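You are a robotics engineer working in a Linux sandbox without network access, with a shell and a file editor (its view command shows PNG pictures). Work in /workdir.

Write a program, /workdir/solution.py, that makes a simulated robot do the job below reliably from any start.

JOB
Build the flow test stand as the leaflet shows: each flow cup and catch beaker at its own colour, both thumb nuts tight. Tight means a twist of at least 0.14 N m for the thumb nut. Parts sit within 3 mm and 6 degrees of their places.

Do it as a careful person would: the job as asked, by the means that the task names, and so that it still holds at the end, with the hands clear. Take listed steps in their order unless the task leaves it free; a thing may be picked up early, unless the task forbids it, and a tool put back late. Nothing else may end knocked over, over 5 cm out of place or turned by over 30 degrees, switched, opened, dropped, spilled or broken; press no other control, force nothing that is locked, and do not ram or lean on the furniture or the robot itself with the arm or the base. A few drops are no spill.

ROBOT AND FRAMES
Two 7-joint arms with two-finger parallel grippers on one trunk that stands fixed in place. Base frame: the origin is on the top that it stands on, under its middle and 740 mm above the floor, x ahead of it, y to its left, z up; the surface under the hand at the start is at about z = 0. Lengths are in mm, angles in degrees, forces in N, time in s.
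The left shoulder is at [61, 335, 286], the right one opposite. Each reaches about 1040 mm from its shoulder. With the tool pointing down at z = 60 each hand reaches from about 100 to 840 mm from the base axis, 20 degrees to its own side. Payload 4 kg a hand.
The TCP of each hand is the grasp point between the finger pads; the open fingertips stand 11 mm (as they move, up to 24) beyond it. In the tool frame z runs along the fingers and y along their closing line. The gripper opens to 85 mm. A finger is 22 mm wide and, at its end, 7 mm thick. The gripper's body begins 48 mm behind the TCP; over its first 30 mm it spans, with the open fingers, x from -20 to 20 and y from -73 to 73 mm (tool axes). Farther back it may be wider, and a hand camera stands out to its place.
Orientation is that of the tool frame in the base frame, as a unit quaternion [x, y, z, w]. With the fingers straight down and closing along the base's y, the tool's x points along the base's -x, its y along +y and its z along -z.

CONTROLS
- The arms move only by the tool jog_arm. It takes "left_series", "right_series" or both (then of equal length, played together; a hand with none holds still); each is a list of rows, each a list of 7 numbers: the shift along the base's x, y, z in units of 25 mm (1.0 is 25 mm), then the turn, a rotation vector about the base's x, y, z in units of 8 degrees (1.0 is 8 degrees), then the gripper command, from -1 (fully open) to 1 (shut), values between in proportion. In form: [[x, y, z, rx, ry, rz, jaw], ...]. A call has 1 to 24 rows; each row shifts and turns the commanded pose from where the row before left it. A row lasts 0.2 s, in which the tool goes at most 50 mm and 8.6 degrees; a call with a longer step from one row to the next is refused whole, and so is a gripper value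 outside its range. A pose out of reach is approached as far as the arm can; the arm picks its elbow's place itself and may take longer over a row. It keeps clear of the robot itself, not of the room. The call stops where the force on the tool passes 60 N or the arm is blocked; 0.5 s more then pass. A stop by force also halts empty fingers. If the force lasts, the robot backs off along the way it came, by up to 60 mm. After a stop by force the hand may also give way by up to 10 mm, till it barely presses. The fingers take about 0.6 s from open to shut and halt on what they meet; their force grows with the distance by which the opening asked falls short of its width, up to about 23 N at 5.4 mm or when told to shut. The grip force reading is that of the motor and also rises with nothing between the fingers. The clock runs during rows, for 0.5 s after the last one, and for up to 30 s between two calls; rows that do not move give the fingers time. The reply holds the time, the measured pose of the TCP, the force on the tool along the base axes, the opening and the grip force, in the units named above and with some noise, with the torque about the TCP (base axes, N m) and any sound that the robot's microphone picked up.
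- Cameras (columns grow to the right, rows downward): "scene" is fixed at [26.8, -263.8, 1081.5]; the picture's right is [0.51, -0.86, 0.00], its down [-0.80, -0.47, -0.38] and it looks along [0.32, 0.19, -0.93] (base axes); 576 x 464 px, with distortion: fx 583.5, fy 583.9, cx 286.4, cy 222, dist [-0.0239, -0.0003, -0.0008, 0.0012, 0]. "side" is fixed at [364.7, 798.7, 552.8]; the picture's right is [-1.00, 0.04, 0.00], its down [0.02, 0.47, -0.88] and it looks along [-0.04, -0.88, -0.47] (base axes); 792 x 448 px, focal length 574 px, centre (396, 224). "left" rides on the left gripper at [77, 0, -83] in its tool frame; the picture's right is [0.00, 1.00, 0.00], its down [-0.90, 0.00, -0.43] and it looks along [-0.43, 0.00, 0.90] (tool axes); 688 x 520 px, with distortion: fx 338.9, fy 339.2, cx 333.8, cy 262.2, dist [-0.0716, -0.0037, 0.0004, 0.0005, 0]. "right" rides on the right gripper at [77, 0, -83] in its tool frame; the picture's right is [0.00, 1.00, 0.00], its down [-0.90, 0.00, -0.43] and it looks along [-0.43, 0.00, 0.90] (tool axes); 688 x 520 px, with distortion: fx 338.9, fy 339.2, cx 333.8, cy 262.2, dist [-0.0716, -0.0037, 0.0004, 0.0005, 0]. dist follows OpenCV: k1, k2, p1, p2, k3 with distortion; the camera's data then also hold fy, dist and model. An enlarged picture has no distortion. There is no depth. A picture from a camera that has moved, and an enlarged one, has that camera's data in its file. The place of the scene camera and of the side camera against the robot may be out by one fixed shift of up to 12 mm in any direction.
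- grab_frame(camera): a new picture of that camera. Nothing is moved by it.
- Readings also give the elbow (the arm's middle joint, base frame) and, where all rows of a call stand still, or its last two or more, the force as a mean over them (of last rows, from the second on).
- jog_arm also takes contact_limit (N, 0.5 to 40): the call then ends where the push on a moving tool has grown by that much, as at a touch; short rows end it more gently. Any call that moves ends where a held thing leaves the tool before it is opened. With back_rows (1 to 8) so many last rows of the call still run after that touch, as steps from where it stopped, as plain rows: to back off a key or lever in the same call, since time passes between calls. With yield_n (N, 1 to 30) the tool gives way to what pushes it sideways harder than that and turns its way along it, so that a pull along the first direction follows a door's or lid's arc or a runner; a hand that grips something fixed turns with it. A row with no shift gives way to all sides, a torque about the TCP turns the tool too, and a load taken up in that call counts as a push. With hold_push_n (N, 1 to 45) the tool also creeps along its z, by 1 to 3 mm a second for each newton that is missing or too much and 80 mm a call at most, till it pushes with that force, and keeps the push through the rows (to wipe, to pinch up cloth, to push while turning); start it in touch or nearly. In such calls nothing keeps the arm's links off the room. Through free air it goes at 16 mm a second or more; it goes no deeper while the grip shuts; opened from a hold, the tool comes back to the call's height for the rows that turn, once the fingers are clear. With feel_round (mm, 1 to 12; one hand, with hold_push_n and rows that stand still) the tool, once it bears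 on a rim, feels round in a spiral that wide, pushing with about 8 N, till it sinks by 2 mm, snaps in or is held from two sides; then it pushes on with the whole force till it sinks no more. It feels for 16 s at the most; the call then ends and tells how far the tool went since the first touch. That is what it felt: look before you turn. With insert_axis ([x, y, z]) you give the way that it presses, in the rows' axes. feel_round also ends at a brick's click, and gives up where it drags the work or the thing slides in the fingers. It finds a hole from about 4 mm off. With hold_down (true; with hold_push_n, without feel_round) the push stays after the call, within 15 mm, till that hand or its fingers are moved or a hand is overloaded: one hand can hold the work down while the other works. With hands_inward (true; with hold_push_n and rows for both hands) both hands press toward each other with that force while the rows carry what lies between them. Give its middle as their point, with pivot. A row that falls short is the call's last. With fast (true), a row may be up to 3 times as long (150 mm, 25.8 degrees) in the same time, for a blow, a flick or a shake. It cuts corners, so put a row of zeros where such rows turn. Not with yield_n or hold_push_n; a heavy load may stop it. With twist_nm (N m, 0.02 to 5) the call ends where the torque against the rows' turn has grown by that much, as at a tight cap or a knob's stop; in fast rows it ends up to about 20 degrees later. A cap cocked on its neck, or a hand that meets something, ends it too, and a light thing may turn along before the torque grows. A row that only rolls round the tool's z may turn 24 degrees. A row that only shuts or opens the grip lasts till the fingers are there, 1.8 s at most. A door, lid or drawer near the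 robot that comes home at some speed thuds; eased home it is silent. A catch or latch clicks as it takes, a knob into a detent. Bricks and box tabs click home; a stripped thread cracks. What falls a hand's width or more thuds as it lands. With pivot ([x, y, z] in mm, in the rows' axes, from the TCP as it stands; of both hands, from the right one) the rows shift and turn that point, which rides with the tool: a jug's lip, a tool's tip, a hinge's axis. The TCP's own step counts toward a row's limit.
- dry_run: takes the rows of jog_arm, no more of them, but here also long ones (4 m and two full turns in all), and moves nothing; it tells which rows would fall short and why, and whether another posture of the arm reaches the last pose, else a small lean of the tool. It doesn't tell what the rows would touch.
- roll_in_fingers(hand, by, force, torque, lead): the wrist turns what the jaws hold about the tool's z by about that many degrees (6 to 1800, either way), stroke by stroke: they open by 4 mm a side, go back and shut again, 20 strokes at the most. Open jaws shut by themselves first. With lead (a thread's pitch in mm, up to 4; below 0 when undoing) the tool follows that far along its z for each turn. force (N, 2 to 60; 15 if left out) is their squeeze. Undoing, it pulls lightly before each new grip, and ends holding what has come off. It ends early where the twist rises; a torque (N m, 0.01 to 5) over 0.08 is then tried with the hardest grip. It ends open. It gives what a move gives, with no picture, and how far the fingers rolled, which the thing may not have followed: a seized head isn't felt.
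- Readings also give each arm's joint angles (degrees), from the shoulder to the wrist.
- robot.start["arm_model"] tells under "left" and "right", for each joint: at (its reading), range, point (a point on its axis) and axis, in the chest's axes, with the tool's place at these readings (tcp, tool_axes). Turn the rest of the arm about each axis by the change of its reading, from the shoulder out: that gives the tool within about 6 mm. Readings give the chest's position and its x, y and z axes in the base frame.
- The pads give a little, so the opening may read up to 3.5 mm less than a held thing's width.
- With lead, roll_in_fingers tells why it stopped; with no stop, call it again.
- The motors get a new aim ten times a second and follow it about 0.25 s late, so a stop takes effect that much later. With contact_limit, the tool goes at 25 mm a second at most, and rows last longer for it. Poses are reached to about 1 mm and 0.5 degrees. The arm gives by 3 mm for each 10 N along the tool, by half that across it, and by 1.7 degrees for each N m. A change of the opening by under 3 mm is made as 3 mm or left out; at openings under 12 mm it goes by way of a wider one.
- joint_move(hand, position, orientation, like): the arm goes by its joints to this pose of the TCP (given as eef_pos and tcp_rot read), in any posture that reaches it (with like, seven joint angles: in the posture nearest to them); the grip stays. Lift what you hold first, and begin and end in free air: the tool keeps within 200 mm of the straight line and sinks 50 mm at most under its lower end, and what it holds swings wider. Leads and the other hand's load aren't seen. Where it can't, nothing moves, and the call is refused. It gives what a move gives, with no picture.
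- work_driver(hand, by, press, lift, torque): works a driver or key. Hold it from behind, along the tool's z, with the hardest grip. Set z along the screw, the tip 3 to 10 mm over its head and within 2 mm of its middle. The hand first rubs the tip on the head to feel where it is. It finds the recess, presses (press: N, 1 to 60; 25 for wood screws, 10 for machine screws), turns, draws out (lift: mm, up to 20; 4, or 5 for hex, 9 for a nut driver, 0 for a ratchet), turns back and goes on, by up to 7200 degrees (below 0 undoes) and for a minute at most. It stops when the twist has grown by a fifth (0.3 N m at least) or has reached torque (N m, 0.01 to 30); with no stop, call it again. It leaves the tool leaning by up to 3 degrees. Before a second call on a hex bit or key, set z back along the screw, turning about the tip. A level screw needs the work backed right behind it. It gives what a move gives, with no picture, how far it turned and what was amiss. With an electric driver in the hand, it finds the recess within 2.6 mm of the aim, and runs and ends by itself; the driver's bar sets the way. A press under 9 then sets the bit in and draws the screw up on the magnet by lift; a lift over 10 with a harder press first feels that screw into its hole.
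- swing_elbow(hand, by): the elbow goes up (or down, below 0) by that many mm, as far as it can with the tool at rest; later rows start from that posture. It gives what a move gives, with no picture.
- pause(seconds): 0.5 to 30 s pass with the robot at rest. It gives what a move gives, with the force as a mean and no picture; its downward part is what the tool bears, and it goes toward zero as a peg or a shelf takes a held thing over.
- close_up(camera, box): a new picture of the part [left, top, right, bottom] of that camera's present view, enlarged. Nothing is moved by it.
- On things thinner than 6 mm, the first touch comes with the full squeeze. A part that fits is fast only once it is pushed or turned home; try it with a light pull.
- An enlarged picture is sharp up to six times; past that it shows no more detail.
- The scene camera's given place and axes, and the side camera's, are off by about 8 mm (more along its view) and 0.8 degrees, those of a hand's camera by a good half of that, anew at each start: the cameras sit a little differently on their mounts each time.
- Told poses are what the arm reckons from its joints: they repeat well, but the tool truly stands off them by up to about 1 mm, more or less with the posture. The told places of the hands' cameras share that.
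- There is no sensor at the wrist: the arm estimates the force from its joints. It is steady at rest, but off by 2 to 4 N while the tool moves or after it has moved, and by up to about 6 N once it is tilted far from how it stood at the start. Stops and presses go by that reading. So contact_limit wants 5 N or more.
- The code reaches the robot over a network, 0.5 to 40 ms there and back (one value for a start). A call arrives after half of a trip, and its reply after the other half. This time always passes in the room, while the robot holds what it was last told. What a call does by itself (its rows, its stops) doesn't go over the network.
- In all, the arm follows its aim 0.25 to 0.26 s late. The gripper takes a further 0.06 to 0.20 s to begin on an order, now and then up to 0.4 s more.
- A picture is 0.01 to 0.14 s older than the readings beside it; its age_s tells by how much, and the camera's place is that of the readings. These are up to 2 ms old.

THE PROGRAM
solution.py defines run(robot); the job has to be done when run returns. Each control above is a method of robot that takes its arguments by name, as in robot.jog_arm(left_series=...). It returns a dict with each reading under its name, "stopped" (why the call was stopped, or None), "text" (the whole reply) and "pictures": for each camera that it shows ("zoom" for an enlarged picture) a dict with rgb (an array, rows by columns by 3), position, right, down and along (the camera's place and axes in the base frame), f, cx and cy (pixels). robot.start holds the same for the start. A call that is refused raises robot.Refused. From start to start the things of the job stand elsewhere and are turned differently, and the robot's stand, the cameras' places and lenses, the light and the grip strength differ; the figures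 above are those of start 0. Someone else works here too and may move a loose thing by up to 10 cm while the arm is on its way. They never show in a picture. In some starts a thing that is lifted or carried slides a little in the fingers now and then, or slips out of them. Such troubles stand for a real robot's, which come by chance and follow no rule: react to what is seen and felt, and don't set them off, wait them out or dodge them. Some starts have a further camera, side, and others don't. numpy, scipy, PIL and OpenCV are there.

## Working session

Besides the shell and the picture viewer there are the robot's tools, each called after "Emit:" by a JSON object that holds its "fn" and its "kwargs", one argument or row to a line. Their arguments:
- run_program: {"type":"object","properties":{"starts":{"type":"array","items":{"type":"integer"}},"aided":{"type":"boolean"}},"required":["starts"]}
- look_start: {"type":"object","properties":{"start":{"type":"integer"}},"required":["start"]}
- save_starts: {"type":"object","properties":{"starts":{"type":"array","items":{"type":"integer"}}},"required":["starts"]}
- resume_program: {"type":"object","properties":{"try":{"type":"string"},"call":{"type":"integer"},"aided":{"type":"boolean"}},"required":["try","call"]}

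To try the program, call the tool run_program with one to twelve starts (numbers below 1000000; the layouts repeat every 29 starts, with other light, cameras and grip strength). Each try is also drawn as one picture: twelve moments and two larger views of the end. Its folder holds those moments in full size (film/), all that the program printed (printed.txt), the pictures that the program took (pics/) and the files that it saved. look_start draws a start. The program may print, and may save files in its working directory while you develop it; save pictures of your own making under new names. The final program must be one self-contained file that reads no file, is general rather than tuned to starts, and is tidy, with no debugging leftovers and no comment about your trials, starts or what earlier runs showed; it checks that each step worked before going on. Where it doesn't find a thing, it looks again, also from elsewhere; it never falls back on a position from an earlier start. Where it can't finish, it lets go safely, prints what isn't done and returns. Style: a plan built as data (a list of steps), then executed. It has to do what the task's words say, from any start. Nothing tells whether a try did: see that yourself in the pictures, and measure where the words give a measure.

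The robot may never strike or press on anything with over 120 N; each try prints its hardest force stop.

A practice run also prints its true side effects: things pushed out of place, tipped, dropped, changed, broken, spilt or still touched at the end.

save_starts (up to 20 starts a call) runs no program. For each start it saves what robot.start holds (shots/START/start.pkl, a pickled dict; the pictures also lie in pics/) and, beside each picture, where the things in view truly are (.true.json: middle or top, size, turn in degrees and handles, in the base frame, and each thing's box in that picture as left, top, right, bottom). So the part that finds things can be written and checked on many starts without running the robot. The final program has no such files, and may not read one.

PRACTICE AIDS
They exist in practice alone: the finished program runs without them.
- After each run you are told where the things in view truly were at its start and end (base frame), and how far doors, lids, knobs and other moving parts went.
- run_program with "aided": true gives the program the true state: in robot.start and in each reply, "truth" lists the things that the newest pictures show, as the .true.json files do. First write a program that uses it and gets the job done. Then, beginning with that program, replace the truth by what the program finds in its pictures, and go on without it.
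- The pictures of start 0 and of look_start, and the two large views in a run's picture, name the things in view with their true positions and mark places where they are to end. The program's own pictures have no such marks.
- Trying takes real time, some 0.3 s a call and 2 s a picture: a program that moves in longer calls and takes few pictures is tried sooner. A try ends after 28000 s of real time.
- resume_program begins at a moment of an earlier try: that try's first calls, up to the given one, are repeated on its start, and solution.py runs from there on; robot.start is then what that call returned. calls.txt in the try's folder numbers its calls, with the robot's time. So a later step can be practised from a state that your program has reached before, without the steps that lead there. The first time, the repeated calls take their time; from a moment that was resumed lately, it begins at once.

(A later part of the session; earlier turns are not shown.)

```bash
cd /workdir && cat src/g_*.py
```

```text
# ---------------------------------------------------------------------------------------------
# Moving the arms
# ---------------------------------------------------------------------------------------------

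DOWN = turn(Y, 180)
PARKED = np.array([0.0, -10, 0, 95, 0, 25, 0])
TRAVEL_GAP, LINK_GAP = 18.0, 12.0
OPEN_TABLE = Box((-220, 140), (-430, 430), (-1000, 2000))
HALF_STEP = np.array([0.55, 0.55, 0.9, 0.28, 0.28, 0.28])


class Setback(Exception):
    """Something did not go as planned; the step may be tried again."""


class Hand:
    """One arm with its gripper: the last readings, what it holds and how its camera truly sits."""

    def __init__(self, start, side):
        self.side, self.arm = side, Arm(start, side)
        self.mount = frame()
        self.opening = FULL_OPENING
        self.load, self.hold, self.origin = None, frame(), None
        self.read(start)
        self.told_camera = inverse(self.pose) @ View(start["pictures"][side]).told
        self.blank = View(start["pictures"][side], self)

    def read(self, reply):
        self.posture = np.array(reply[self.side + "_joint angles"], float)
        self.pose = frame(Rotation.from_quat(reply[self.side + "_tcp_rot"]).as_matrix(), reply[self.side + "_eef_pos"])
        self.width = float(np.clip(reply[self.side + "_grip_width"], 0, FULL_OPENING))
        if self.load:
            self.load.pose = self.pose @ self.hold

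    def lose(self):
        """Notes that the load is no longer in the fingers, and returns it."""
        part, self.load = self.load, None
        part.forget()
        return part

    def is_at(self, posture):
        """Whether the tool and the elbow are where this posture has them."""
        (joints, wanted), _, (tool, goal) = self.arm.forward(np.array([self.posture, posture]))
        return norm(motion_between(tool, goal)) < 4 and norm(joints - wanted).max() < 60

    def spheres(self):
        """The gripper and its load as spheres in the tool frame."""
        spheres = gripper_spheres(round(max(self.width, self.opening)))
        if self.load:
            spheres = np.vstack([spheres, np.insert(apply(self.hold, self.load.shape.skin(12)), 3, 0, 1)])
        return spheres

    def body(self, posture):
        """The arm in a posture, as an obstacle for the other arm."""
        centres, radii = self.arm.link_spheres(posture)
        head = apply(self.arm.forward(posture)[2], np.array([[0, 0, -25], [25, 0, -110], [20, 0, -185]]))
        return Thing(Shape(Balls(np.vstack([centres, head]), np.append(radii, [75, 90, 75]))), frame())

    def as_it_stands(self):
        """The arm and its load as obstacles."""
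        return [self.body(self.posture), *([self.load] if self.load else [])]

    def fingers(self):
        return Thing(gripper(round(self.width)), self.pose)


class Arms:
    """Moves both arms through the room without touching what is known to be in it."""

    def __init__(self, robot):
        self.robot = robot
        self.hands = [Hand(robot.start, side) for side in ("right", "left")]
        self.fixed, self.parts = {}, []
        self.haze = None
        self.random = np.random.default_rng(0)

    @property
    def stand(self):
        return self.fixed["base"].pose

    def other(self, hand):
        return self.hands[hand is self.hands[0]]

    def call(self, control, **arguments):
        try:
            reply = getattr(self.robot, control)(**arguments)
        except self.robot.Refused as refusal:
            raise Setback(f"{control} was refused: {refusal}") from None
        for hand in self.hands:
            before = hand.width
            hand.read(reply)
            if hand.load and hand.width < 0.5 * before:
                raise Setback(f"the {hand.lose().kind.name} slipped out of the fingers")
        return reply

    def scenery(self, but=()):
        """The fixed things, the parts that stand about, and the haze in which parts not yet found may stand."""
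        but = [*but, *(hand.load for hand in self.hands), None]
        things = [*self.fixed.values(), *self.parts, self.haze, POLE, *(hand.arm.column for hand in self.hands)]
        return [thing for thing in things if thing not in but and thing.pose is not None]

    def obstacles(self, hand, but=()):
        """All that a hand has to avoid once the other arm is parked."""
        return self.scenery(but) + [self.other(hand).body(PARKED), BEHIND_POLE]

    def link_gaps(self, hand, postures, things):
        centres, radii = hand.arm.link_spheres(postures)
        return clearance([thing for thing in things if thing is not hand.arm.column], centres, radii).min(-1) - LINK_GAP

    def gaps(self, hand, postures, things):
        """The room around the arm, the gripper and its load in each posture."""
        spheres = hand.spheres()
        tool = clearance(things, apply(hand.arm.forward(postures)[2], spheres[:, :3]), spheres[:, 3], TRAVEL_GAP + 5)
        return np.minimum(tool.min(-1), self.link_gaps(hand, postures, things))

    def postures(self, hand, goals, things, near=None):
        """For each goal, the most comfortable posture that has room for the links, and its discomfort."""
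        rough = hand.arm.rough_postures(goals)
        margin = hand.arm.margin(rough)
        discomfort = abs(rough[..., 2]) / 60 + abs(rough[..., 4]) / 180 + np.maximum(25 - margin, 0) / 15
        discomfort += np.maximum(abs(rough[..., 0]) - 90, 0) / 20 + (0 if near is None else norm(rough - near) / 200)
        usable = margin > JOINT_MARGIN + 2
        usable[usable] = self.link_gaps(hand, rough[usable], things) > 10
        discomfort = np.where(usable, discomfort, np.inf)
        best = np.nan_to_num(rough[np.arange(len(goals)), discomfort.argmin(1)])
        postures = hand.arm.follow(best, goals, 4)
        return postures, np.where(hand.arm.margin(postures) > JOINT_MARGIN, discomfort.min(1), np.inf)

    def vias(self, arm, ends):
        """Postures that a way between two others might lead through: above the ends, near the tool's straight line, and any."""
        tools, shares = arm.forward(ends)[2], self.random.uniform(0, 1, (150, 1))
        between = ends[0] + shares * (ends[1] - ends[0])
        lifted = arm.follow(ends, shift(np.outer([40, 90, 160, 240], Z))[:, None] @ tools).reshape(-1, 7)
        line = tools[0, :3, 3] + shares * (tools[1] - tools[0])[:3, 3] + self.random.uniform((-70, -70, 0), (70, 70, 150), (150, 3))
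        direct = arm.follow(between, frame(arm.forward(between)[2][:, :3, :3], line))
        scattered = between + self.random.normal([0, -12, 0, 0, 0, 0, 0], [20, 20, 20, 20, 20, 25, 30], (150, 7))
        vias = np.vstack([lifted, np.where(np.arange(150)[:, None] % 2, direct, scattered)])
        return vias[arm.margin(vias) > 3]

    def exposure(self, arm, postures):
        """How bad a place the tool is in for carrying something: high up, or away from the open part of the table."""
        places = apply(inverse(self.stand), arm.forward(postures)[2][..., :3, 3])
        return (places[..., 2] / 150) ** 2 + np.maximum(OPEN_TABLE.distance(places), 0) / 20

    def route(self, hand, goal):
        """Postures that lead to the goal by straight joint moves with room all the way; none if no way is found."""
        things, ends = self.scenery() + self.other(hand).as_it_stands(), np.array([hand.posture, goal])
        vias = self.vias(hand.arm, ends)
        nodes = np.vstack([ends, vias[self.gaps(hand, vias, things) > 8][:55]])
        wanted = np.minimum(self.gaps(hand, nodes, things) - 1.5, TRAVEL_GAP)
        moves = nodes - nodes[:, None]
        lengths = norm(moves * [1, 1, 0.6, 0.8, 0.4, 0.4, 0.15]) + 15
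        risks = [self.exposure(hand.arm, nodes[:, None] + share * moves) if hand.load else 0 for share in (0.2, 0.5, 0.8)]
        costs, checked = lengths * (1 + np.mean(risks, 0)), set()
        while True:
            distances, before = dijkstra(costs, indices=0, return_predecessors=True)
            if np.isinf(distances[1]):
                return []
            path = [1]
            while path[0]:
                path.insert(0, before[path[0]])
            for a, b in zip(path, path[1:]):
                if (a, b) not in checked:
                    share = spread(0, 1, 1.3 / lengths[a, b])
                    tight = np.minimum(wanted[a] + share * lengths[a, b], wanted[b] + (1 - share) * lengths[a, b])
                    gaps = self.gaps(hand, nodes[a] + share[:, None] * moves[a, b], things)
                    if (gaps < np.minimum((tight + min(wanted[a], wanted[b])) / 2, TRAVEL_GAP)).any():
                        costs[a, b] = costs[b, a] = 0
                        break
                    checked.add((a, b))
            else:
                return nodes[path[1:]]

    def travel(self, hand, goal):
        """Takes the arm to a posture through free air, after parking the other."""
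        if hand.is_at(goal):
            return
        if goal is not PARKED:
            self.travel(self.other(hand), PARKED)
        if not any(self.try_route(hand, goal) for _ in range(3)):
            raise Setback(f"the {hand.side} arm has no free way")

    def try_route(self, hand, goal):
        """Takes the arm to a posture if a way is found."""
        route = self.route(hand, goal)
        for posture in route:
            self.swing(hand, hand.posture, posture)
        return len(route) > 0

    def swing(self, hand, start, end):
        """A straight joint move, in pieces so short that the tool cannot stray from the checked path."""
        first, middle, last = hand.arm.forward(np.array([start, (start + end) / 2, end]))[2]
        if norm((middle - (first + last) / 2)[:3, 3]) > 45 or abs(end - start)[:6].max() > 75:
            self.swing(hand, start, (start + end) / 2)
            return self.swing(hand, (start + end) / 2, end)
        reply = self.call("joint_move", hand=hand.side, position=last[:3, 3].tolist(),
                          orientation=Rotation.from_matrix(last[:3, :3]).as_quat().tolist(), like=end.tolist())
        if not hand.is_at(end):
            raise Setback(f"the {hand.side} arm stopped on its way: {reply['stopped']}")

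    def rows(self, hand, rows, **options):
        """Plays rows of motions (mm and degrees) with the fingers at the hand's opening."""
        jaw = float(np.clip(1 - 2 * hand.opening / FULL_OPENING, -1, 1))
        series = [(np.asarray(row) / [25, 25, 25, 8, 8, 8]).tolist() + [jaw] for row in rows]
        for first in range(0, len(series), 24):
            reply = self.call("jog_arm", **{hand.side + "_series": series[first:first + 24]}, **options)
            if reply["stopped"]:
                break
        return reply

    def jog(self, hand, goal, step=20.0, rest=0, **options):
        """Moves the tool straight to a pose. Tells whether it got there without being stopped."""
        motion = motion_between(hand.pose, goal)
        count = int(max(norm(motion[:3]) / step, norm(motion[3:]) / min(step / 2, 7))) + 1
        if hand.arm.margin(hand.arm.follow(hand.posture, goal, 8)) < 1:
            raise Setback(f"the {hand.side} arm is at the end of its reach")
        return not self.rows(hand, [motion / count] * count + [np.zeros(6)] * rest, **options)["stopped"]

    def home_in(self, hand, goal):
        """Takes the tool to a pose close by, as nearly as the arm's smallest steps allow."""
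        self.jog(hand, goal, rest=2)
        for _ in range(3):
            left = motion_between(hand.pose, goal)
            if (abs(left) > HALF_STEP).any():
                self.rows(hand, [np.clip(left, -5, 5) * (abs(left) > HALF_STEP), np.zeros(6), np.zeros(6)])

    def grip(self, hand, opening):
        hand.opening = float(np.clip(opening, 0, FULL_OPENING))
        self.rows(hand, [np.zeros(6)])

    def look(self, hand):
        return View(self.robot.grab_frame(camera=hand.side)["pictures"][hand.side], hand)

    def look_from(self, hand, posture, opening=FULL_OPENING):
        self.travel(hand, posture)
        hand.opening = opening
        self.rows(hand, [np.zeros(6)] * (2 if hand.load or abs(opening - hand.width) < 3 else 5))
        return self.look(hand)

    def sees(self, cameras, spots, more=()):
        """For each camera pose and spot, whether the camera shows it past the fingers and the big things."""
        blank = self.hands[0].blank
        pixels = blank.lens(apply(inverse(cameras), spots))
        free = (~blank.covered_by([blank.fingers], 5)).astype(np.uint8)
        seen = blank.shows(pixels, 30) & (blank.sample(free, pixels) > 0)
        eyes, spots = np.broadcast_arrays(cameras[:, None, :3, 3], spots)
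        big = [self.fixed["leaflet"], self.fixed["sill"], POLE, *(hand.arm.column for hand in self.hands), *more]
        seen[seen] = in_sight(eyes[seen], spots[seen], big, 5, 12.0)
        return seen

    def sides_seen(self, cameras, spots):
        """For each camera pose and spot, from which of six sides the camera sees it: five around it, or above."""
        sight = cameras[:, None, :3, 3] - spots
        steep = angle_between(sight, Z)
        sector = np.where(steep < 12, 5, np.arctan2(sight[..., 1], sight[..., 0]) * 2.5 / np.pi % 5).astype(int)
        return (self.sees(cameras, spots) & (steep < 50))[..., None] & (sector[..., None] == np.arange(6))

    def side_view(self, hand, spots, across):
        """Takes the hand to where its camera sees the spots along a level direction, as nearly as it can.

        The other arm stays where it is. Tells whether there was such a place.
        """
        other, middle = self.other(hand), spots.mean(0)
        heading, steep, distance, roll = grid(range(0, 360, 20), (35, 48, 60), (200, 260, 320), range(0, 360, 45)).T
        cameras = (shift(middle) @ turn(Z, heading) @ turn(Y, steep) @ shift(np.outer(distance, Z))
                   @ turn(X, 180) @ turn(Z, roll) @ turn(X, -12))
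        tools, things, spheres = cameras @ inverse(hand.told_camera), self.scenery() + other.as_it_stands() + [BEHIND_POLE], hand.spheres()
        postures, costs = self.postures(hand, tools, things)
        usable = np.isfinite(costs)
        usable[usable] = clearance(things, apply(tools[usable], spheres[:, :3]), spheres[:, 3]).min(1, initial=30) > 25
        if not usable.any():
            return False
        marks = apply(self.stand, grid((SQUARE_X, 0), list(STATIONS.values()), [BASE_TOP]))
        held = [other.fingers(), *([other.load] if other.load else [])]
        seen = 0.7 * self.sees(cameras[usable], spots, held[:1]).mean(1) + 0.3 * self.sees(cameras[usable], marks, held).mean(1)
        squareness = abs(cameras[usable, :3, 2] @ across)
        costs = costs[usable] / 2 + 12 * (1 - seen) + 6 * (1 - squareness) + distance[usable] / 60
        for index in np.argsort(costs)[:5]:
            if seen[index] > 0.5 and self.try_route(hand, postures[usable][index]):
                self.rows(hand, [np.zeros(6)] * 2)
                return True
        return False

    def vantage_points(self, spots, height, pitch, most, earlier=()):
        """Hands and postures from which, together with earlier views, each spot is seen from several sides."""
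        low, high = spots.min(0) - pitch, spots.max(0) + pitch
        places = grid(middles(low[0], high[0], pitch), middles(low[1], high[1], pitch), [height])
        tools = (shift(places)[:, None] @ turn(Z, np.arange(0, 360, 45)) @ DOWN).reshape(-1, 4, 4)
        options, cameras, costs = [], [], []
        for hand in self.hands:
            things, spheres = self.obstacles(hand), hand.spheres()
            postures, discomfort = self.postures(hand, tools, things)
            usable = np.isfinite(discomfort)
            usable[usable] = clearance(things, apply(tools[usable], spheres[:, :3]), spheres[:, 3]).min(1) > 25
            options += [(hand, posture) for posture in postures[usable]]
            cameras += list(tools[usable] @ hand.told_camera)
            costs += list(discomfort[usable] + norm(tools[usable, :3, 3] - hand.arm.shoulder) / 300 + 2 * hand.is_at(PARKED))
        if not options:
            return []
        sides = self.sides_seen(np.array(cameras + [view.pose for view in earlier]), spots)
        chosen, sides, covered = [], sides[:len(options)], sides[len(options):].any(0)
        for _ in range(most):
            worth = np.array([1, 1, 0.7, 0.15, 0.03, 0.01, 0])[covered.sum(1)]
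            gains = (sides & ~covered).any(2) @ worth / (1 + 0.05 * np.array(costs))
            if gains.max() > 0:
                chosen.append(options[gains.argmax()])
                covered |= sides[gains.argmax()]
        return sorted(chosen, key=lambda option: (option[0].is_at(PARKED), option[0].side, option[1][6]))
```

```bash
cd /workdir && cat src/h_*.py
```

```text
# ---------------------------------------------------------------------------------------------
# Choosing a grip that suits both the place where a part lies and the place where it is to go
# ---------------------------------------------------------------------------------------------

Grip = namedtuple("Grip", "tool width standoff cost")
Station = namedtuple("Station", "cost tool opening way posture")
Carry = namedtuple("Carry", "cost hand grip pick place")

LEAST_GAP, GOOD_GAP = 1.5, 7.0
HEADROOM, SLACK = 45.0, 7.0


@lru_cache(None)
def grips(kind):
    """The ways to hold a part at its bands, for many leans and depths of the fingers: tool poses in its frame."""
    skin, found = kind.shape.skin(3), []
    for band, lean in product(kind.bands, range(-165, 181, 15)):
        tip, axis = fingertip(band.width), middles(band.low, band.high, 0.5)
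        heights = spread(band.low - 5, band.high + 5, max(2.5, len(axis) / 14)) if lean % 180 else spread(band.low, band.high, 2)
        for z, depth in product(heights, (-3, -1, 1, 3, 5, 8, 12) if lean % 180 else (2,)):
            tool = shift(z * Z) @ turn(Z, band.spin) @ turn(Y, lean) @ DOWN @ shift((depth - tip) * Z)
            across, _, along = apply(inverse(tool), np.outer(axis, Z)).T
            padded = (abs(across) < 10) & (along < tip - 1) & (along > tip - 35)
            local = apply(inverse(tool), skin)
            if padded.sum() >= 9 and gripper(round(band.width) + 6).distance(local, 5).min() > 2.2:
                inset = np.minimum(tip - along, 11 - abs(across))[padded].max()
                firmness = min(padded.sum() / min(len(axis), 36), 1) + min(inset, 8) / 8
                standoff = tip - local[abs(local[:, 0]) < 30, 2].min() + 35
                found.append(Grip(tool, band.width, standoff, 2 * (2 - firmness) + (band.high - z) / 80))
    return found


def spins(kind):
    """The turns about its own axis that make no difference to a part."""
    return turn(Z, np.arange(0, 360, 15 if kind.round else 180))


def slant_cost(tools):
    slant = angle_between(tools[..., :3, 2], -Z)
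    return np.where(slant < 92, slant / 60 + (slant / 55) ** 2, np.inf)


def along(way, step=12.0):
    """Offsets all along a way that starts at zero and leads through the given offsets."""
    corners = np.vstack([np.zeros(3), way])
    return np.vstack([a + np.outer(spread(0, 1, step / norm(b - a)), b - a) for a, b in zip(corners, corners[1:])])


def ways_out(part, things):
    """Ways along which the part comes free: straight up if it can, else aside first."""
    up = (part.kind.entry + HEADROOM + 10) * Z
    sideways = turn(Z, np.arange(0, 360, 30))[:, :3, 0]
    ways = [[up]] + [[reach * side + rise * Z, reach * side + up]
                     for reach, rise in ((12, 20), (35, 25), (35, 3), (80, 3)) for side in sideways]
    skin = apply(part.pose, part.shape.skin(6))
    least = min(clearance(things, skin).min(), 0) - 1.5

    def is_free(way):
        offsets = along(way, 6)
        gaps = clearance(things, skin + offsets[:, None]).min(1)
        return (gaps > np.minimum(least + np.maximum(offsets[:, 2] - 35, 0) / 4, 8)).all()

    return [np.array(way) for way in islice(filter(is_free, ways), 1 if is_free(ways[0]) else 4)]


class Planner(Arms):
    """Works out how to take a part from where it is to a seat."""

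    def __init__(self, robot):
        super().__init__(robot)
        self.shunned, self.least_gap = [], LEAST_GAP

    def tightness(self, tools, opening, way, things, leeway=0.0):
        """What it costs that the gripper comes close to things along a way; infinite where it has no room."""
        spheres, least = gripper_spheres(round(opening)), self.least_gap - leeway
        floors = [self.fixed["table"], self.fixed["board"]]
        points = apply(tools, spheres[:, :3])
        gaps = np.where(clearance(floors, points, spheres[:, 3], 5).min(1) > least, GOOD_GAP, least)
        others = [thing for thing in things if thing not in floors]
        for offsets in np.broadcast_to(way, (len(tools), *way.shape[-2:])).swapaxes(0, 1):
            free = gaps > least
            room = clearance(others, points[free] + offsets[free, None], spheres[:, 3], GOOD_GAP)
            gaps[free] = np.minimum(gaps[free], room.min(1, initial=GOOD_GAP))
        return np.where(gaps > least, 4 * (1 - gaps / GOOD_GAP) ** 2, np.inf)

    def best_station(self, hand, stations, entries, things, near=None):
        """The cheapest of the stations that the arm can work at, with its posture at the entry to it."""
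        if not stations:
            return None
        tools = np.array([station.tool for station in stations])
        postures, discomfort = self.postures(hand, tools, things, near)
        costs = discomfort + [station.cost for station in stations]
        for tool in (tool for owner, tool in self.shunned if owner is hand):
            costs += 2.5 * np.exp(-(norm((tools - tool)[:, :3, 3]) / 25) ** 2 - np.square(tools - tool)[:, :3, :3].sum((1, 2)))
        for index in np.argsort(costs)[:min(np.isfinite(costs).sum(), 6)]:
            station = stations[index]
            ends = hand.arm.follow(postures[index], shift([entries[index], *station.way]) @ station.tool, 8)
            if hand.arm.margin(ends).min() > JOINT_MARGIN and self.link_gaps(hand, ends, things).min() > 3:
                return station._replace(cost=costs[index], posture=ends[0])
        return None

    def picks(self, part, grip, ways, things):
        """The tool poses with room to reach in, close on the part and draw it out; and the way in to each."""
        tools = part.pose @ spins(part.kind) @ grip.tool
        tools = tools[np.isfinite(slant_cost(tools))]
        shut = slant_cost(tools) + self.tightness(tools, grip.width, np.zeros((1, 3)), things)
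        tools, shut = tools[np.isfinite(shut)], shut[np.isfinite(shut)]
        if not len(tools):
            return [], []
        entries = -grip.standoff * tools[:, :3, 2]
        openings = np.minimum(grip.width + np.array([22, 14, 7]), FULL_OPENING)
        reaching = [self.tightness(tools, opening, entries[:, None] * spread(0, 1, 0.2)[:, None], things) + narrow
                    for opening, narrow in zip(openings, (0, 0.4, 1.2))]
        drawing = [self.tightness(tools, grip.width, along(way, 25)[1:], things) for way in ways]
        costs = shut + np.min(reaching, 0) + np.min(drawing, 0)
        usable = np.flatnonzero(np.isfinite(costs))
        return [Station(costs[i], tools[i], openings[np.argmin(reaching, 0)[i]], ways[np.argmin(drawing, 0)[i]], None)
                for i in usable], entries[usable]

    def places(self, kind, seats, tool, width, things):
        """The tool poses with room to lower the part into one of the seats and let go; and the way in to each."""
        tools = (seats[:, None] @ spins(kind) @ tool).reshape(-1, 4, 4)
        tools = tools[np.isfinite(slant_cost(tools))]
        if not len(tools):
            return [], []
        way = np.array([(kind.entry + HEADROOM) * Z])
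        costs = slant_cost(tools) + self.tightness(tools, width + SLACK, along(way, 20), things)
        stations = [Station(cost, tool, width + SLACK, way, None) for cost, tool in zip(costs, tools) if np.isfinite(cost)]
        return stations, [way[0]] * len(stations)

    def plan_carry(self, part, seats):
        """The best way found to carry the part to one of the seats, or None."""
        things, options = self.scenery([part]), grips(part.kind)
        ways = ways_out(part, things)
        spun = spins(part.kind) @ np.array([grip.tool for grip in options])[:, None]
        corners = np.array([grid([-11, 11], [-grip.width / 2, grip.width / 2], [fingertip(grip.width)]) for grip in options])

        def least_cost(poses):
            tools = poses[:, None, None] @ spun
            tips = apply(inverse(self.stand) @ tools, corners[:, None])
            return np.where((tips[..., 2] > ground(tips) + self.least_gap).all(-1), slant_cost(tools), np.inf).min((0, 2))

        bounds = least_cost(part.pose[None]) + least_cost(seats) + [grip.cost for grip in options]
        best = Carry(np.inf, None, None, None, None)
        for index in np.argsort(bounds)[:300 if ways else 0]:
            if bounds[index] + 2 >= best.cost:
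                break
            grip = options[index]
            picks = self.picks(part, grip, ways, things)
            places = picks[0] and self.places(part.kind, seats, grip.tool, grip.width, things)
            for hand in self.hands if places else ():
                around = self.obstacles(hand, [part])
                pick = self.best_station(hand, *picks, around)
                place = pick and self.best_station(hand, *places, around, pick.posture)
                if place:
                    carry = Carry(grip.cost + pick.cost + place.cost + 0.3 * hand.is_at(PARKED), hand, grip, pick, place)
                    best = min(best, carry, key=lambda carry: carry.cost)
        return best if best.hand else None

    def stops(self, part, near):
        """Stacks of poses in which the part can rest on flat ground with room around it, best on its way to a point."""
        reach = norm(part.shape.bounds.high[1:])
        spots = grid(spread(-260, 300, 20), spread(-500, 500, 20), [0.0])
        heights = ground(spots[:, None] + grid([-reach, 0, reach], [-reach, 0, reach], [0]))
        spots[:, 2] = heights.max(1)
        spots = apply(self.stand, spots[(np.ptp(heights, axis=1) == 0) & (spots[:, 2] < BASE_TOP)])
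        things = self.scenery([part, self.fixed["table"], self.fixed["board"]])
        room = clearance(things, spots[:, None] + np.outer([10, 80, 150], Z), 0, reach + 60).min(1) - reach
        detour = norm(spots - near) + norm(spots - part.position)
        merit = 4 * room - detour / 2 - np.maximum(200 - spots[:, 0], 0) - OPEN_TABLE.distance(apply(inverse(self.stand), spots)).clip(0)
        merit[(room < 15) | (norm((spots - part.position)[:, :2]) < 60)] = -np.inf
        for _ in range(6):
            if np.isfinite(merit).any():
                spot = spots[merit.argmax()]
                merit[norm(spots - spot) < 110] = -np.inf
                for rest in range(part.kind.safe_rests):
                    yield shift(spot) @ turn(Z, np.arange(0, 360, 45)) @ set_down(part.kind, rest)

    def plan_relay(self, part, seat):
        """A carry to a free spot from which the part can be taken on to its seat, or at least is better placed."""
        origin, relays, makeshift = part.pose, [], None
        for stops in self.stops(part, seat[:3, 3]):
            for _ in range(3):
                carry = len(stops) and len(relays) < 3 and self.plan_carry(part, stops)
                if not carry:
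                    break
                part.pose = carry.place.tool @ inverse(carry.grip.tool)
                onward, stop, part.pose = self.plan_carry(part, seat[None]), part.pose, origin
                if onward:
                    relays.append(carry._replace(cost=carry.cost + onward.cost))
                    break
                if not makeshift or stop[2, 2] > makeshift[0] + 0.1:
                    makeshift = stop[2, 2], carry
                stops = stops[[unlikeness(part.kind, stop, other) > 50 for other in stops]]
        return min(relays, key=lambda carry: carry.cost, default=makeshift and makeshift[1])

    def plan_removal(self, part):
        """A carry that takes a part out of the way to a free spot, or None."""
        return next(filter(None, (self.plan_carry(part, stops) for stops in self.stops(part, part.position))), None)
```

```bash
cd /workdir && sed -n 1,270p src/i_*.py
```

```text
# ---------------------------------------------------------------------------------------------
# Finding out where things are
# ---------------------------------------------------------------------------------------------

FIRM, SLID = (0.15, 0.6, 0.1, 0.2, 0.1, 0.2), (4, 0.6, 4, 0.3, 6, 0.3)


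class Surveyor(Planner):
    """Keeps track of the stand and the parts by looking at them."""

    def survey(self):
        """Finds the stand, how the hands' cameras sit, and the parts."""
        pictures = self.robot.start["pictures"]
        for _ in range(3):
            matches = [match_stand(View(pictures[camera])) for camera in ("left", "right", "scene")]
            score, stand = max(matches, key=lambda match: match[0] + 0.25 * (match is not matches[2] and match[0] > 0.55))
            if score > 0.35:
                break
            pictures = {camera: self.robot.grab_frame(camera=camera)["pictures"][camera] for camera in ("left", "right", "scene")}
        else:
            raise Setback("the base of the stand is not to be seen")
        self.fixed = furniture(stand)
        self.haze = Thing(Shape(Box((-400, 400), (-600, 600), (0, 130))), stand)
        turned = {hand: self.calibration_views(hand) for hand in self.hands}
        views = self.look_over(self.table_spots(), 270, 100, 12)
        stands = [calibrate(hand, self.stand, turned[hand], [view for view in views if view.hand is hand])[0]
                  for hand in self.hands]
        self.fixed = furniture(displaced(stands[0], motion_between(*stands) / 2))
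        self.find_on_table(views + sum(turned.values(), []))
        self.haze = None

    def calibration_views(self, hand):
        """Calibrates a hand's camera on the base, and returns the views that it took for that."""
        for place in ((-15, 0, 175), (-15, 40, 190), (-15, -40, 190), (-50, 0, 210)):
            tool = self.stand @ shift(place) @ turn(Z, [180]) @ DOWN
            (posture,), (discomfort,) = self.postures(hand, tool, self.obstacles(hand))
            if np.isfinite(discomfort):
                views = [self.look_from(hand, np.append(posture[:6], roll)) for roll in (-120, 0, 120)]
                stand, support = calibrate(hand, self.stand, views)
                if support > 0.45:
                    self.fixed = furniture(stand)
                    return views
        raise Setback(f"the {hand.side} camera does not show the base clearly")

    def table_spots(self, middle=(0, 0), reach=1000):
        spots = grid(spread(-320, 320, 40), spread(-560, 560, 40), [20.0])
        spots = apply(self.stand, spots[(abs(spots[:, :2] - middle[:2]) < reach).all(1)])
        return spots[clearance([POLE, *(hand.arm.column for hand in self.hands)], spots) > 5]

    def look_over(self, spots, height, pitch, count, earlier=()):
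        return [self.look_from(*vantage) for vantage in self.vantage_points(spots, height, pitch, count, earlier)]

    def missing(self):
        return [part for part in self.parts if part.pose is None]

    def find_in(self, views, middle=(0, 0), reach=1000):
        """Looks for the missing parts in a square of the table. The big ones go first, as they hide others."""
        area = np.clip([np.subtract(middle[:2], reach), np.add(middle[:2], reach)], (-380, -596), (380, 596))
        for kinds in ([BRIDGE], [PLATE], None):
            missing = [part for part in self.missing() if (part.kind in kinds if kinds else part.kind not in (BRIDGE, PLATE))]
            known = [thing for thing in self.scenery([self.haze]) if thing not in self.fixed.values()]
            if missing:
                find_parts(missing, views, self.stand, self.fixed, known, area)

    def find_on_table(self, views):
        self.find_in(views)
        for height in (230, 190):
            if self.missing():
                views += self.look_over(self.table_spots(), height, 80, 5, views)
                self.find_in(views)

    def search(self, part):
        """Looks for a part around where it was last seen, then all over the table."""
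        if part.last_seen is not None:
            middle, views = apply(inverse(self.stand), part.last_seen[None])[0], []
            for reach, height in ((130, 200), (220, 240)):
                if part.pose is None:
                    views += self.look_over(self.table_spots(middle, reach), height, 70, 4, views)
                    self.find_in(views, middle, reach + 40)
        if part.pose is None:
            self.find_on_table(self.look_over(self.table_spots(), 270, 100, 12))
        part.last_seen = None

    def confirm(self, part, view):
        """Corrects the pose of a part that lies loose from a close view, and from earlier ones unless it has moved."""
        kind, things = part.kind, self.scenery([part])

        def fitted(views):
            pose = best_look_alike(kind, sight(kind, part.pose, views, things), views, things).pose
            return fit(Thing(kind.shape, settled(kind, pose, things)), [view], things, (3, 3, 0.1, 0.2, 0.2, 0.5), (2, 1.3, 0.8))

        part.views = [view, *part.views[:4]]
        result = fitted(part.views)
        if result.support < 0.7 and len(part.views) > 1:
            alone = fitted([view])
            if alone.support > result.support + 0.1:
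                result, part.views = alone, [view]
        if result.support < 0.45:
            part.forget()
            raise Setback(f"the {kind.name} is not where it was")
        part.pose = twin(kind, settled(kind, result.pose, things), part.pose)

    def is_gone(self, part, view):
        """Whether the view shows the place of a part well, and the part is not there."""
        result = fit(part, [view], self.scenery(), (2, 2, 0.3, 3, 3, 3), (3, 2, 1.3))
        return result.edges > 60 and result.support < 0.3

    def measure_hold(self, hand, views):
        """Finds how the load sits in the fingers. It counts as having slid only if that explains the views better."""
        part, tool = hand.load, views[0].told @ inverse(hand.told_camera)

        def fitted(hold, doubt):
            return fit(Thing(part.shape, tool @ hold), views, [hand.fingers(), *self.scenery()], doubt,
                       (3, 2, 1.3, 0.8, 0.6, 0.5), tool[:3, :3])

        firm, slid = fitted(hand.hold, FIRM), fitted(hand.hold, SLID)
        if max(firm.support, slid.support) < 0.65:
            slides = [shift((x, 0, z)) @ turn(Y, angle) for x, z, angle in product((-7, 0, 7), (-4, 4, 12), (-15, -5, 5, 15))]
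            slid = max([slid, *(fitted(slide @ hand.hold, SLID) for slide in slides)], key=lambda result: result.support)
        result = slid if slid.support > firm.support + (0.05 if len(views) == 1 else -0.02) else firm
        if result.support < 0.3:
            raise Setback(f"the {part.kind.name} cannot be made out in the fingers")
        hand.hold = inverse(tool) @ result.pose
        part.pose = hand.pose @ hand.hold

    def find_base(self, view):
        """Fits the base to a view. How that has it off its place is the error of the arm that took the view."""
        others = [thing for hand in self.hands for thing in (hand.load, hand.fingers()) if thing]
        doubt = np.array([0.3, 0.3, 0.2, 0.005, 0.005, 0.05])
        result = fit(self.fixed["base"], [view], self.scenery() + others, doubt, (3, 2, 1.3, 0.8, 0.6))
        return result if result.support > 0.45 and result.edges > 60 else Fit(self.stand, 0, 0, np.diag(doubt ** -2))

    def look_together(self, hands):
        """A view from each hand, all moved so that they agree with the first on the base.

        Also returns how far the base is off its place there, and for each view how well it tells that.
        """
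        views = [self.look(hand) for hand in hands]
        bases = [self.find_base(view) for view in views]
        for view, base in zip(views, bases):
            view.move(bases[0].pose @ inverse(base.pose))
        return views, bases[0].pose @ inverse(self.stand), [base.information for base in bases]

    def against_base(self, part, views, certainties):
        """Where a held part is against the base. Each view has its say as far as it shows both."""
        things = [*self.scenery(), *(hand.fingers() for hand in self.hands)]
        fits = [fit(part, [view], things, (0.5, 0.5, 0.2, 0.3, 0.3, 0.3), (2, 1.3, 0.8, 0.6, 0.5)) for view in views]
        weights = [np.linalg.inv(np.linalg.inv(result.information) + np.linalg.inv(certainty))
                   for result, certainty in zip(fits, certainties)]
        pulls = [weight @ motion_between(part.pose, result.pose) for weight, result in zip(weights, fits)]
        return displaced(part.pose, np.linalg.solve(sum(weights), sum(pulls)))

    def refit(self, part, views, drift):
        """Finds where a built-in part stands within the play of its seat."""
        others = [Thing(thing.shape, drift @ thing.pose) for thing in self.scenery([part])]
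        others += [hand.load for hand in self.hands if hand.load]
        doubt = (1, 1, 0.05, 0.005, 0.005, 0.3 if part.kind.is_long else 0.005)
        result = fit(Thing(part.shape, drift @ part.pose), views, others, doubt, (2, 1.3, 0.8, 0.6))
        if result.support > 0.5 and result.edges > 15:
            part.pose = inverse(drift) @ result.pose


# ---------------------------------------------------------------------------------------------
# The work
# ---------------------------------------------------------------------------------------------

ATTEMPTS = 12
AIMS = [(0, 0), (0, 0), (0, 1), (0, -1), (1, 0), (-1, 0)]
TOUCH = 9.0
HOVER = 8.0
TWIST, PITCH = 0.3, 1.0


class Builder(Surveyor):
    """Carries out the steps of a plan."""

    def __init__(self, robot, plan):
        super().__init__(robot)
        self.plan, self.done = plan, set()
        self.parts = [Part(step.kind, step.colour) for step in plan if step.action is Builder.put]
        self.built = {}

    def left_to_do(self):
        return [step for step in self.plan if step not in self.done]

    def loose(self):
        return [part for part in self.parts if part not in self.built.values()]

    def undo(self, place):
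        """Counts the part at a place as loose again."""
        self.done -= {step for step in self.plan if step.place == place}
        del self.built[place]

    def work(self):
        """Does the first step that is left, again and again, until none is left or one keeps failing."""
        setbacks = Counter()
        while self.left_to_do() and max(setbacks.values(), default=0) < ATTEMPTS:
            step = self.left_to_do()[0]
            setbacks[step] += not self.perform(step)

    def host(self, step):
        """The built-in part that carries the step's part, if it is not the base."""
        hosts = [place for place, part in self.built.items() if part.kind is step.host]
        return min(hosts, key=lambda place: norm(np.subtract(place, step.place)), default=None)

    def home(self, step):
        """Where the step's part belongs, given how the part that carries it stands."""
        host = self.host(step)
        if host is None:
            return self.stand @ shift(step.place)
        return twin(step.host, self.built[host].pose, self.stand) @ shift(np.subtract(step.place, host))

    def seat(self, step):
        """Where the step's part is let go."""
        return shift(step.kind.short * Z) @ self.home(step)

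    def perform(self, step):
        """Tries a step. Tells whether it worked."""
        try:
            step.action(self, step)
        except Setback as setback:
            print(f"{step.text}: {setback}")
            self.make_safe()
            return False
        self.done.add(step)
        return True

    def put(self, step):
        """Fetches a part, by way of a free spot if it lies awkwardly, and lowers it into its seat."""
        for _ in range(5):
            part, carry, direct = self.choose(step)
            try:
                if self.reach_for(part, carry):
                    if direct:
                        return self.insert(carry.hand, step, carry.place)
                    self.lay_down(carry.hand, carry.place)
            except Setback:
                self.shunned += [(carry.hand, carry.pick.tool), (carry.hand, carry.place.tool)]
                raise
        raise Setback("the part could not be brought within reach")

    def choose(self, step):
        """The loose part to use, the way to carry it, and whether that leads straight to the seat."""
        suitable = [part for part in self.loose() if (part.kind, part.colour) == (step.kind, step.colour)]
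        for part in self.loose():
            if part.pose is None and (part.last_seen is not None or all(other.pose is None for other in suitable)):
                self.search(part)
        suitable = [part for part in suitable if part.pose is not None]
        if not suitable:
            raise Setback("the part is not to be found")
        for self.least_gap in (LEAST_GAP, 0.5):
            carries = [(self.plan_carry(part, self.seat(step)[None]), part) for part in suitable]
            if any(carry for carry, _ in carries):
                carry, part = min((pair for pair in carries if pair[0]), key=lambda pair: pair[0].cost)
                return part, carry, True
            for part in suitable:
                carry = self.plan_relay(part, self.seat(step))
                if carry:
                    return part, carry, False
            for neighbour in self.neighbours(suitable[0], 90):
                carry = self.plan_removal(neighbour)
                if carry:
                    return neighbour, carry, False
        for part in suitable:
            part.forget()
        raise Setback("no grip on the part has room")

    def neighbours(self, part, reach):
```

```bash
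cd /workdir && sed -n 271,520p src/i_*.py
```

```text
        """The other loose parts that are known to be within reach of a part, the nearest first."""
        skin = apply(part.pose, part.shape.skin(12))
        gaps = {other: clearance([other], skin, 0, reach).min() for other in self.loose() if other.pose is not None}
        return sorted((other for other, gap in gaps.items() if gap < reach and other is not part), key=gaps.get)

    def reach_for(self, part, carry):
        """Picks the part up. Tells False if a close look calls for a new plan first."""
        hand, grip, pick, planned = carry.hand, carry.grip, carry.pick, part.pose
        view = self.look_from(hand, pick.posture, pick.opening)
        self.confirm(part, view)
        for other in self.neighbours(part, 110):
            if self.is_gone(other, view):
                other.forget()
                return False
        tool = part.pose @ inverse(planned) @ pick.tool
        change, entry = motion_between(pick.tool, tool), -grip.standoff * tool[:3, 2]
        cramped = np.isinf(self.tightness(tool[None], pick.opening, along([entry]), self.scenery([part]), 1.0)[0])
        if cramped or norm(change[:3]) > 10 or norm(change[3:]) > 12:
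            return False
        self.home_in(hand, shift(entry * (1 - 20 / grip.standoff)) @ tool)
        if not self.jog(hand, tool, step=5, contact_limit=7) and norm((tool - hand.pose)[:3, 3]) > 2.5:
            part.forget()
            raise Setback("the fingers met something on their way in")
        reached = hand.pose
        self.grip(hand, 0)
        if not grip.width - min(5, grip.width / 2) < hand.width < grip.width + 2.5:
            self.grip(hand, pick.opening)
            part.forget()
            raise Setback(f"the fingers did not close on the {part.kind.name}")
        hand.load, part.views = part, ()
        hand.hold = shift(apply(inverse(reached), tool[None, :3, 3])[0] * [1, 0, 1]) @ inverse(tool) @ part.pose
        start, hand.origin = hand.pose, pick._replace(tool=hand.pose, posture=hand.arm.follow(hand.posture, shift(pick.way[-1]) @ tool, 8))
        for offset in pick.way:
            if not self.jog(hand, shift(offset) @ start, step=5, contact_limit=20):
                raise Setback(f"the {part.kind.name} is caught on something")
        return True

    def tool_for(self, hand, seat):
        """The tool's pose that has the load in a seat."""
        return twin(hand.load.kind, seat, hand.load.pose) @ inverse(hand.hold)

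    def lower(self, hand, seat):
        """Lowers the load until it bears. Returns how far above the seat that is."""
        self.jog(hand, shift((seat[2, 3] - hand.load.position[2] - 2) * Z) @ hand.pose, step=2, contact_limit=TOUCH)
        return hand.load.position[2] - seat[2, 3]

    def let_go(self, hand, rise):
        """Opens the fingers a little, takes them straight up and opens them wide."""
        hand.load = None
        self.grip(hand, hand.width + 2 + SLACK)
        self.jog(hand, shift(rise * Z) @ hand.pose, step=10)
        hand.opening = min(hand.opening + 30, FULL_OPENING)
        self.rows(hand, [np.zeros(6)] * 3)

    def lay_down(self, hand, place):
        """Sets the load down on a free spot."""
        part, seat = hand.load, place.tool @ hand.hold
        self.measure_hold(hand, [self.look_from(hand, place.posture, 0)])
        self.jog(hand, shift(10 * Z) @ self.tool_for(hand, seat))
        self.lower(hand, seat)
        self.let_go(hand, HEADROOM + 20)
        self.confirm(part, self.look(hand))

    def gauge(self, hands, step):
        """Looks at the first hand's load and at its seat. Returns the seat's pose in the reckoning of that arm."""
        part, (views, drift, certainties) = hands[0].load, self.look_together(hands)
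        self.measure_hold(hands[0], views)
        if step.host:
            self.refit(self.built[self.host(step)], views, drift)
        if len(views) > 1:
            drift = part.pose @ inverse(self.against_base(part, views, certainties)) @ drift
        return drift @ self.seat(step)

    def line_up(self, hands, step, seat, aside):
        """Takes the load to just above its seat, looking again until it needs next to no correction."""
        hand, lift = hands[0], shift((*aside, step.kind.entry + HOVER))
        self.home_in(hand, lift @ self.tool_for(hand, seat))
        for _ in range(3):
            seat = self.gauge(hands, step)
            off = misfit(hand.load, lift @ seat)
            self.home_in(hand, lift @ self.tool_for(hand, seat))
            if off < 3:
                break
        return seat

    def insert(self, hand, step, place):
        """Lowers the load into its seat and checks it there.

        The other hand watches from the side where the part is long or has not gone in at once.
        """
        part, hands = hand.load, [hand]
        self.travel(hand, place.posture)
        seat = self.gauge(hands, step)
        for attempt, aside in enumerate(AIMS):
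            if len(hands) == 1 and (part.kind.is_long or attempt):
                self.jog(hand, shift((step.kind.entry + HOVER + 5) * Z) @ self.tool_for(hand, seat))
                spots = apply(seat, part.shape.bounds.corners)
                if self.side_view(self.other(hand), np.vstack([spots, spots + step.kind.entry * Z]), hand.pose[:3, 1]):
                    hands.append(self.other(hand))
                    seat = self.gauge(hands, step)
            seat = self.line_up(hands, step, seat, aside)
            hover = hand.pose
            if self.lower(hand, seat) > 2 and not part.kind.is_long:
                self.rows(hand, [np.zeros(6)] * 2, hold_push_n=TOUCH, feel_round=min(2 + attempt, 4), insert_axis=[0, 0, -1])
            seat = self.gauge(hands, step)
            if misfit(part, seat) < 3.5:
                break
            self.jog(hand, shift((hover[2, 3] + 5 - hand.pose[2, 3]) * Z) @ hand.pose, step=5)
        else:
            raise Setback("the part does not go in")
        self.let_go(hand, part.kind.entry + HEADROOM)
        self.check(step, part, hands)

    def sits_at(self, part, views, drift):
        """Whether the views show the part at the pose that it is taken to have."""
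        others = [Thing(thing.shape, drift @ thing.pose) for thing in self.scenery([part])]
        result = fit(Thing(part.shape, drift @ part.pose), views, others, (2, 2, 2, 3, 3, 3), (3, 2, 1.3, 0.8, 0.6))
        return result.support > 0.45 and misfit(part, inverse(drift) @ result.pose) < 4

    def check(self, step, part, hands):
        """Counts a part as built in if the cameras show it in its seat, if need be at a second look from the side."""
        part.pose = twin(part.kind, self.seat(step) if part.kind is NUT else self.home(step), part.pose)
        views, drift, _ = self.look_together(hands)
        if not self.sits_at(part, views, drift):
            self.travel(self.other(hands[0]), PARKED)
            self.side_view(hands[0], apply(part.pose, part.shape.bounds.corners), self.stand[:3, 0])
            part.views, (views, drift, _) = views, self.look_together(hands[:1])
            if not self.sits_at(part, views, drift):
                self.confirm(part, views[0])
                raise Setback("the part does not sit in its place")
        self.built[step.place] = part

    def tighten(self, step):
        """Runs a nut down its stud until the twist is there, tries it once more, and looks whether it is down."""
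        nut = self.built[step.place]
        grip = shift((1 + fingertip(NUT.bands[0].width)) * Z) @ DOWN
        stations = self.places(NUT, nut.pose[None], grip, NUT.bands[0].width + 10, self.scenery([nut]))
        options = [(self.best_station(hand, *stations, self.obstacles(hand, [nut])), hand) for hand in self.hands]
        if not any(station for station, _ in options):
            raise Setback("there is no room to turn the nut")
        station, hand = min((pair for pair in options if pair[0]), key=lambda pair: pair[0].cost + pair[1].is_at(PARKED))
        self.look_from(hand, station.posture, station.opening)
        tool = shift(self.find_nut(hand, step) - nut.position) @ station.tool
        self.home_in(hand, shift(15 * Z) @ tool)
        self.jog(hand, tool, step=5, contact_limit=7)
        tight = 0
        for _ in range(7):
            reply = self.call("roll_in_fingers", hand=hand.side, by=1800, force=15, torque=TWIST, lead=PITCH)
            tight = tight + 1 if "torque asked" in (reply["stopped"] or "") else 0
            if tight == 2 or hand.pose[2, 3] < tool[2, 3] - NUT.short - 6:
                break
        self.jog(hand, shift(HEADROOM * Z) @ hand.pose, step=10, rest=2)
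        nut.pose = self.home(step)
        high = self.find_nut(hand, step)[2] - nut.position[2]
        if tight < 2 or high > 4:
            nut.pose = shift(high * Z) @ nut.pose
            raise Setback("the nut does not come down tight")

    def find_nut(self, hand, step):
        """Where the nut sits on its stud, in the reckoning of the arm that looks."""
        nut, (views, drift, _) = self.built[step.place], self.look_together([hand])
        result = max((fit(Thing(nut.shape, drift @ shift(height * Z) @ self.home(step)), views, self.scenery([nut]),
                          (1, 1, 2, 0.02, 0.02, 0.02), (2, 1.3, 0.8, 0.6)) for height in (0, 4, 8)), key=lambda result: result.support)
        if result.support < 0.5:
            self.undo(step.place)
            nut.forget()
            raise Setback("the nut is not on its stud")
        return result.pose[:3, 3]

    def inspect(self, step):
        """Looks at the built parts from several sides. A part that no view shows in its place has to be put in again."""
        doubtful = dict(self.built)
        for hand, heading in zip(self.hands * 2, (-35, 35, 10, -10)):
            spots = np.vstack([apply(part.pose, part.shape.bounds.corners) for part in doubtful.values()])
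            self.travel(self.other(hand), PARKED)
            if self.side_view(hand, spots, (self.stand @ turn(Z, heading))[:3, 0]):
                views, drift, _ = self.look_together([hand])
                doubtful = {place: part for place, part in doubtful.items() if not self.sits_at(part, views, drift)}
            if not doubtful:
                return
        for place, part in doubtful.items():
            self.undo(place)
        raise Setback("out of place: " + ", ".join(part.kind.name for part in doubtful.values()))

    def make_safe(self):
        """Takes the hands up into free air and sets down what they hold."""
        for hand in self.hands:
            with suppress(Setback):
                if hand.pose[2, 3] < 190:
                    self.jog(hand, shift(40 * Z) @ hand.pose, step=5, contact_limit=15)
        for hand in self.hands:
            with suppress(Setback):
                if hand.load:
                    self.set_aside(hand)

    def set_aside(self, hand):
        """Sets the load down on a free spot or, failing that, where it came from or right below."""
        part = hand.load
        stations = (self.places(part.kind, stops, inverse(hand.hold), hand.width + 2, self.scenery())
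                    for stops in self.stops(part, part.position))
        places = (self.best_station(hand, *options, self.obstacles(hand), hand.posture) for options in stations)
        for place in [*islice(filter(None, places), 2), hand.origin]:
            try:
                return self.lay_down(hand, place)
            except Setback:
                if not hand.load:
                    raise
        try:
            self.lower(hand, frame())
        finally:
            if hand.load:
                hand.lose()
                self.let_go(hand, HEADROOM)


Step = namedtuple("Step", "text action kind colour place host", defaults=[None] * 4)
SIDES = {"left": LEFT, "right": RIGHT}
PLAN = [
    Step("ruled plate into its slots", Builder.put, PLATE, "grey", (SLOT_X, 0, 58)),
    *(Step(f"{colour} beaker into its ring", Builder.put, BEAKER, colour, (0, y, 44)) for colour, y in STATIONS.items()),
    *(Step(f"{side} leg into its socket", Builder.put, LEG, "grey", (0, y, 80)) for side, y in SIDES.items()),
    Step("bridge onto the studs", Builder.put, BRIDGE, "grey", (0, 0, 119)),
    *(Step(f"{side} thumb nut {text}", action, NUT, "brass", (0, y, 130.5), LEG)
      for side, y in SIDES.items() for text, action in (("onto its stud", Builder.put), ("tight", Builder.tighten))),
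    *(Step(f"{colour} cup into the bridge", Builder.put, CUP, colour, (0, y, 121), BRIDGE) for colour, y in STATIONS.items()),
    *(Step(f"plunger into the {colour} cup", Builder.put, PLUNGER, "grey", (0, y, 146), CUP)
      for colour, y in STATIONS.items()),
    Step("sand timer into the right front ring", Builder.put, TIMER, "red", (FRONT_RING_X, RIGHT, 60.5)),
    Step("level into the left front ring", Builder.put, LEVEL, "lime", (FRONT_RING_X, LEFT, 31)),
    Step("last look at the whole stand", Builder.inspect),
]


def run(robot):
    builder = Builder(robot, PLAN)
    try:
        builder.survey()
        builder.work()
        for hand in builder.hands:
            builder.travel(hand, PARKED)
    except Setback as setback:
        print(setback)
    left = builder.left_to_do()
    print("Not done: " + "; ".join(step.text for step in left) if left else "The stand is built.")
```

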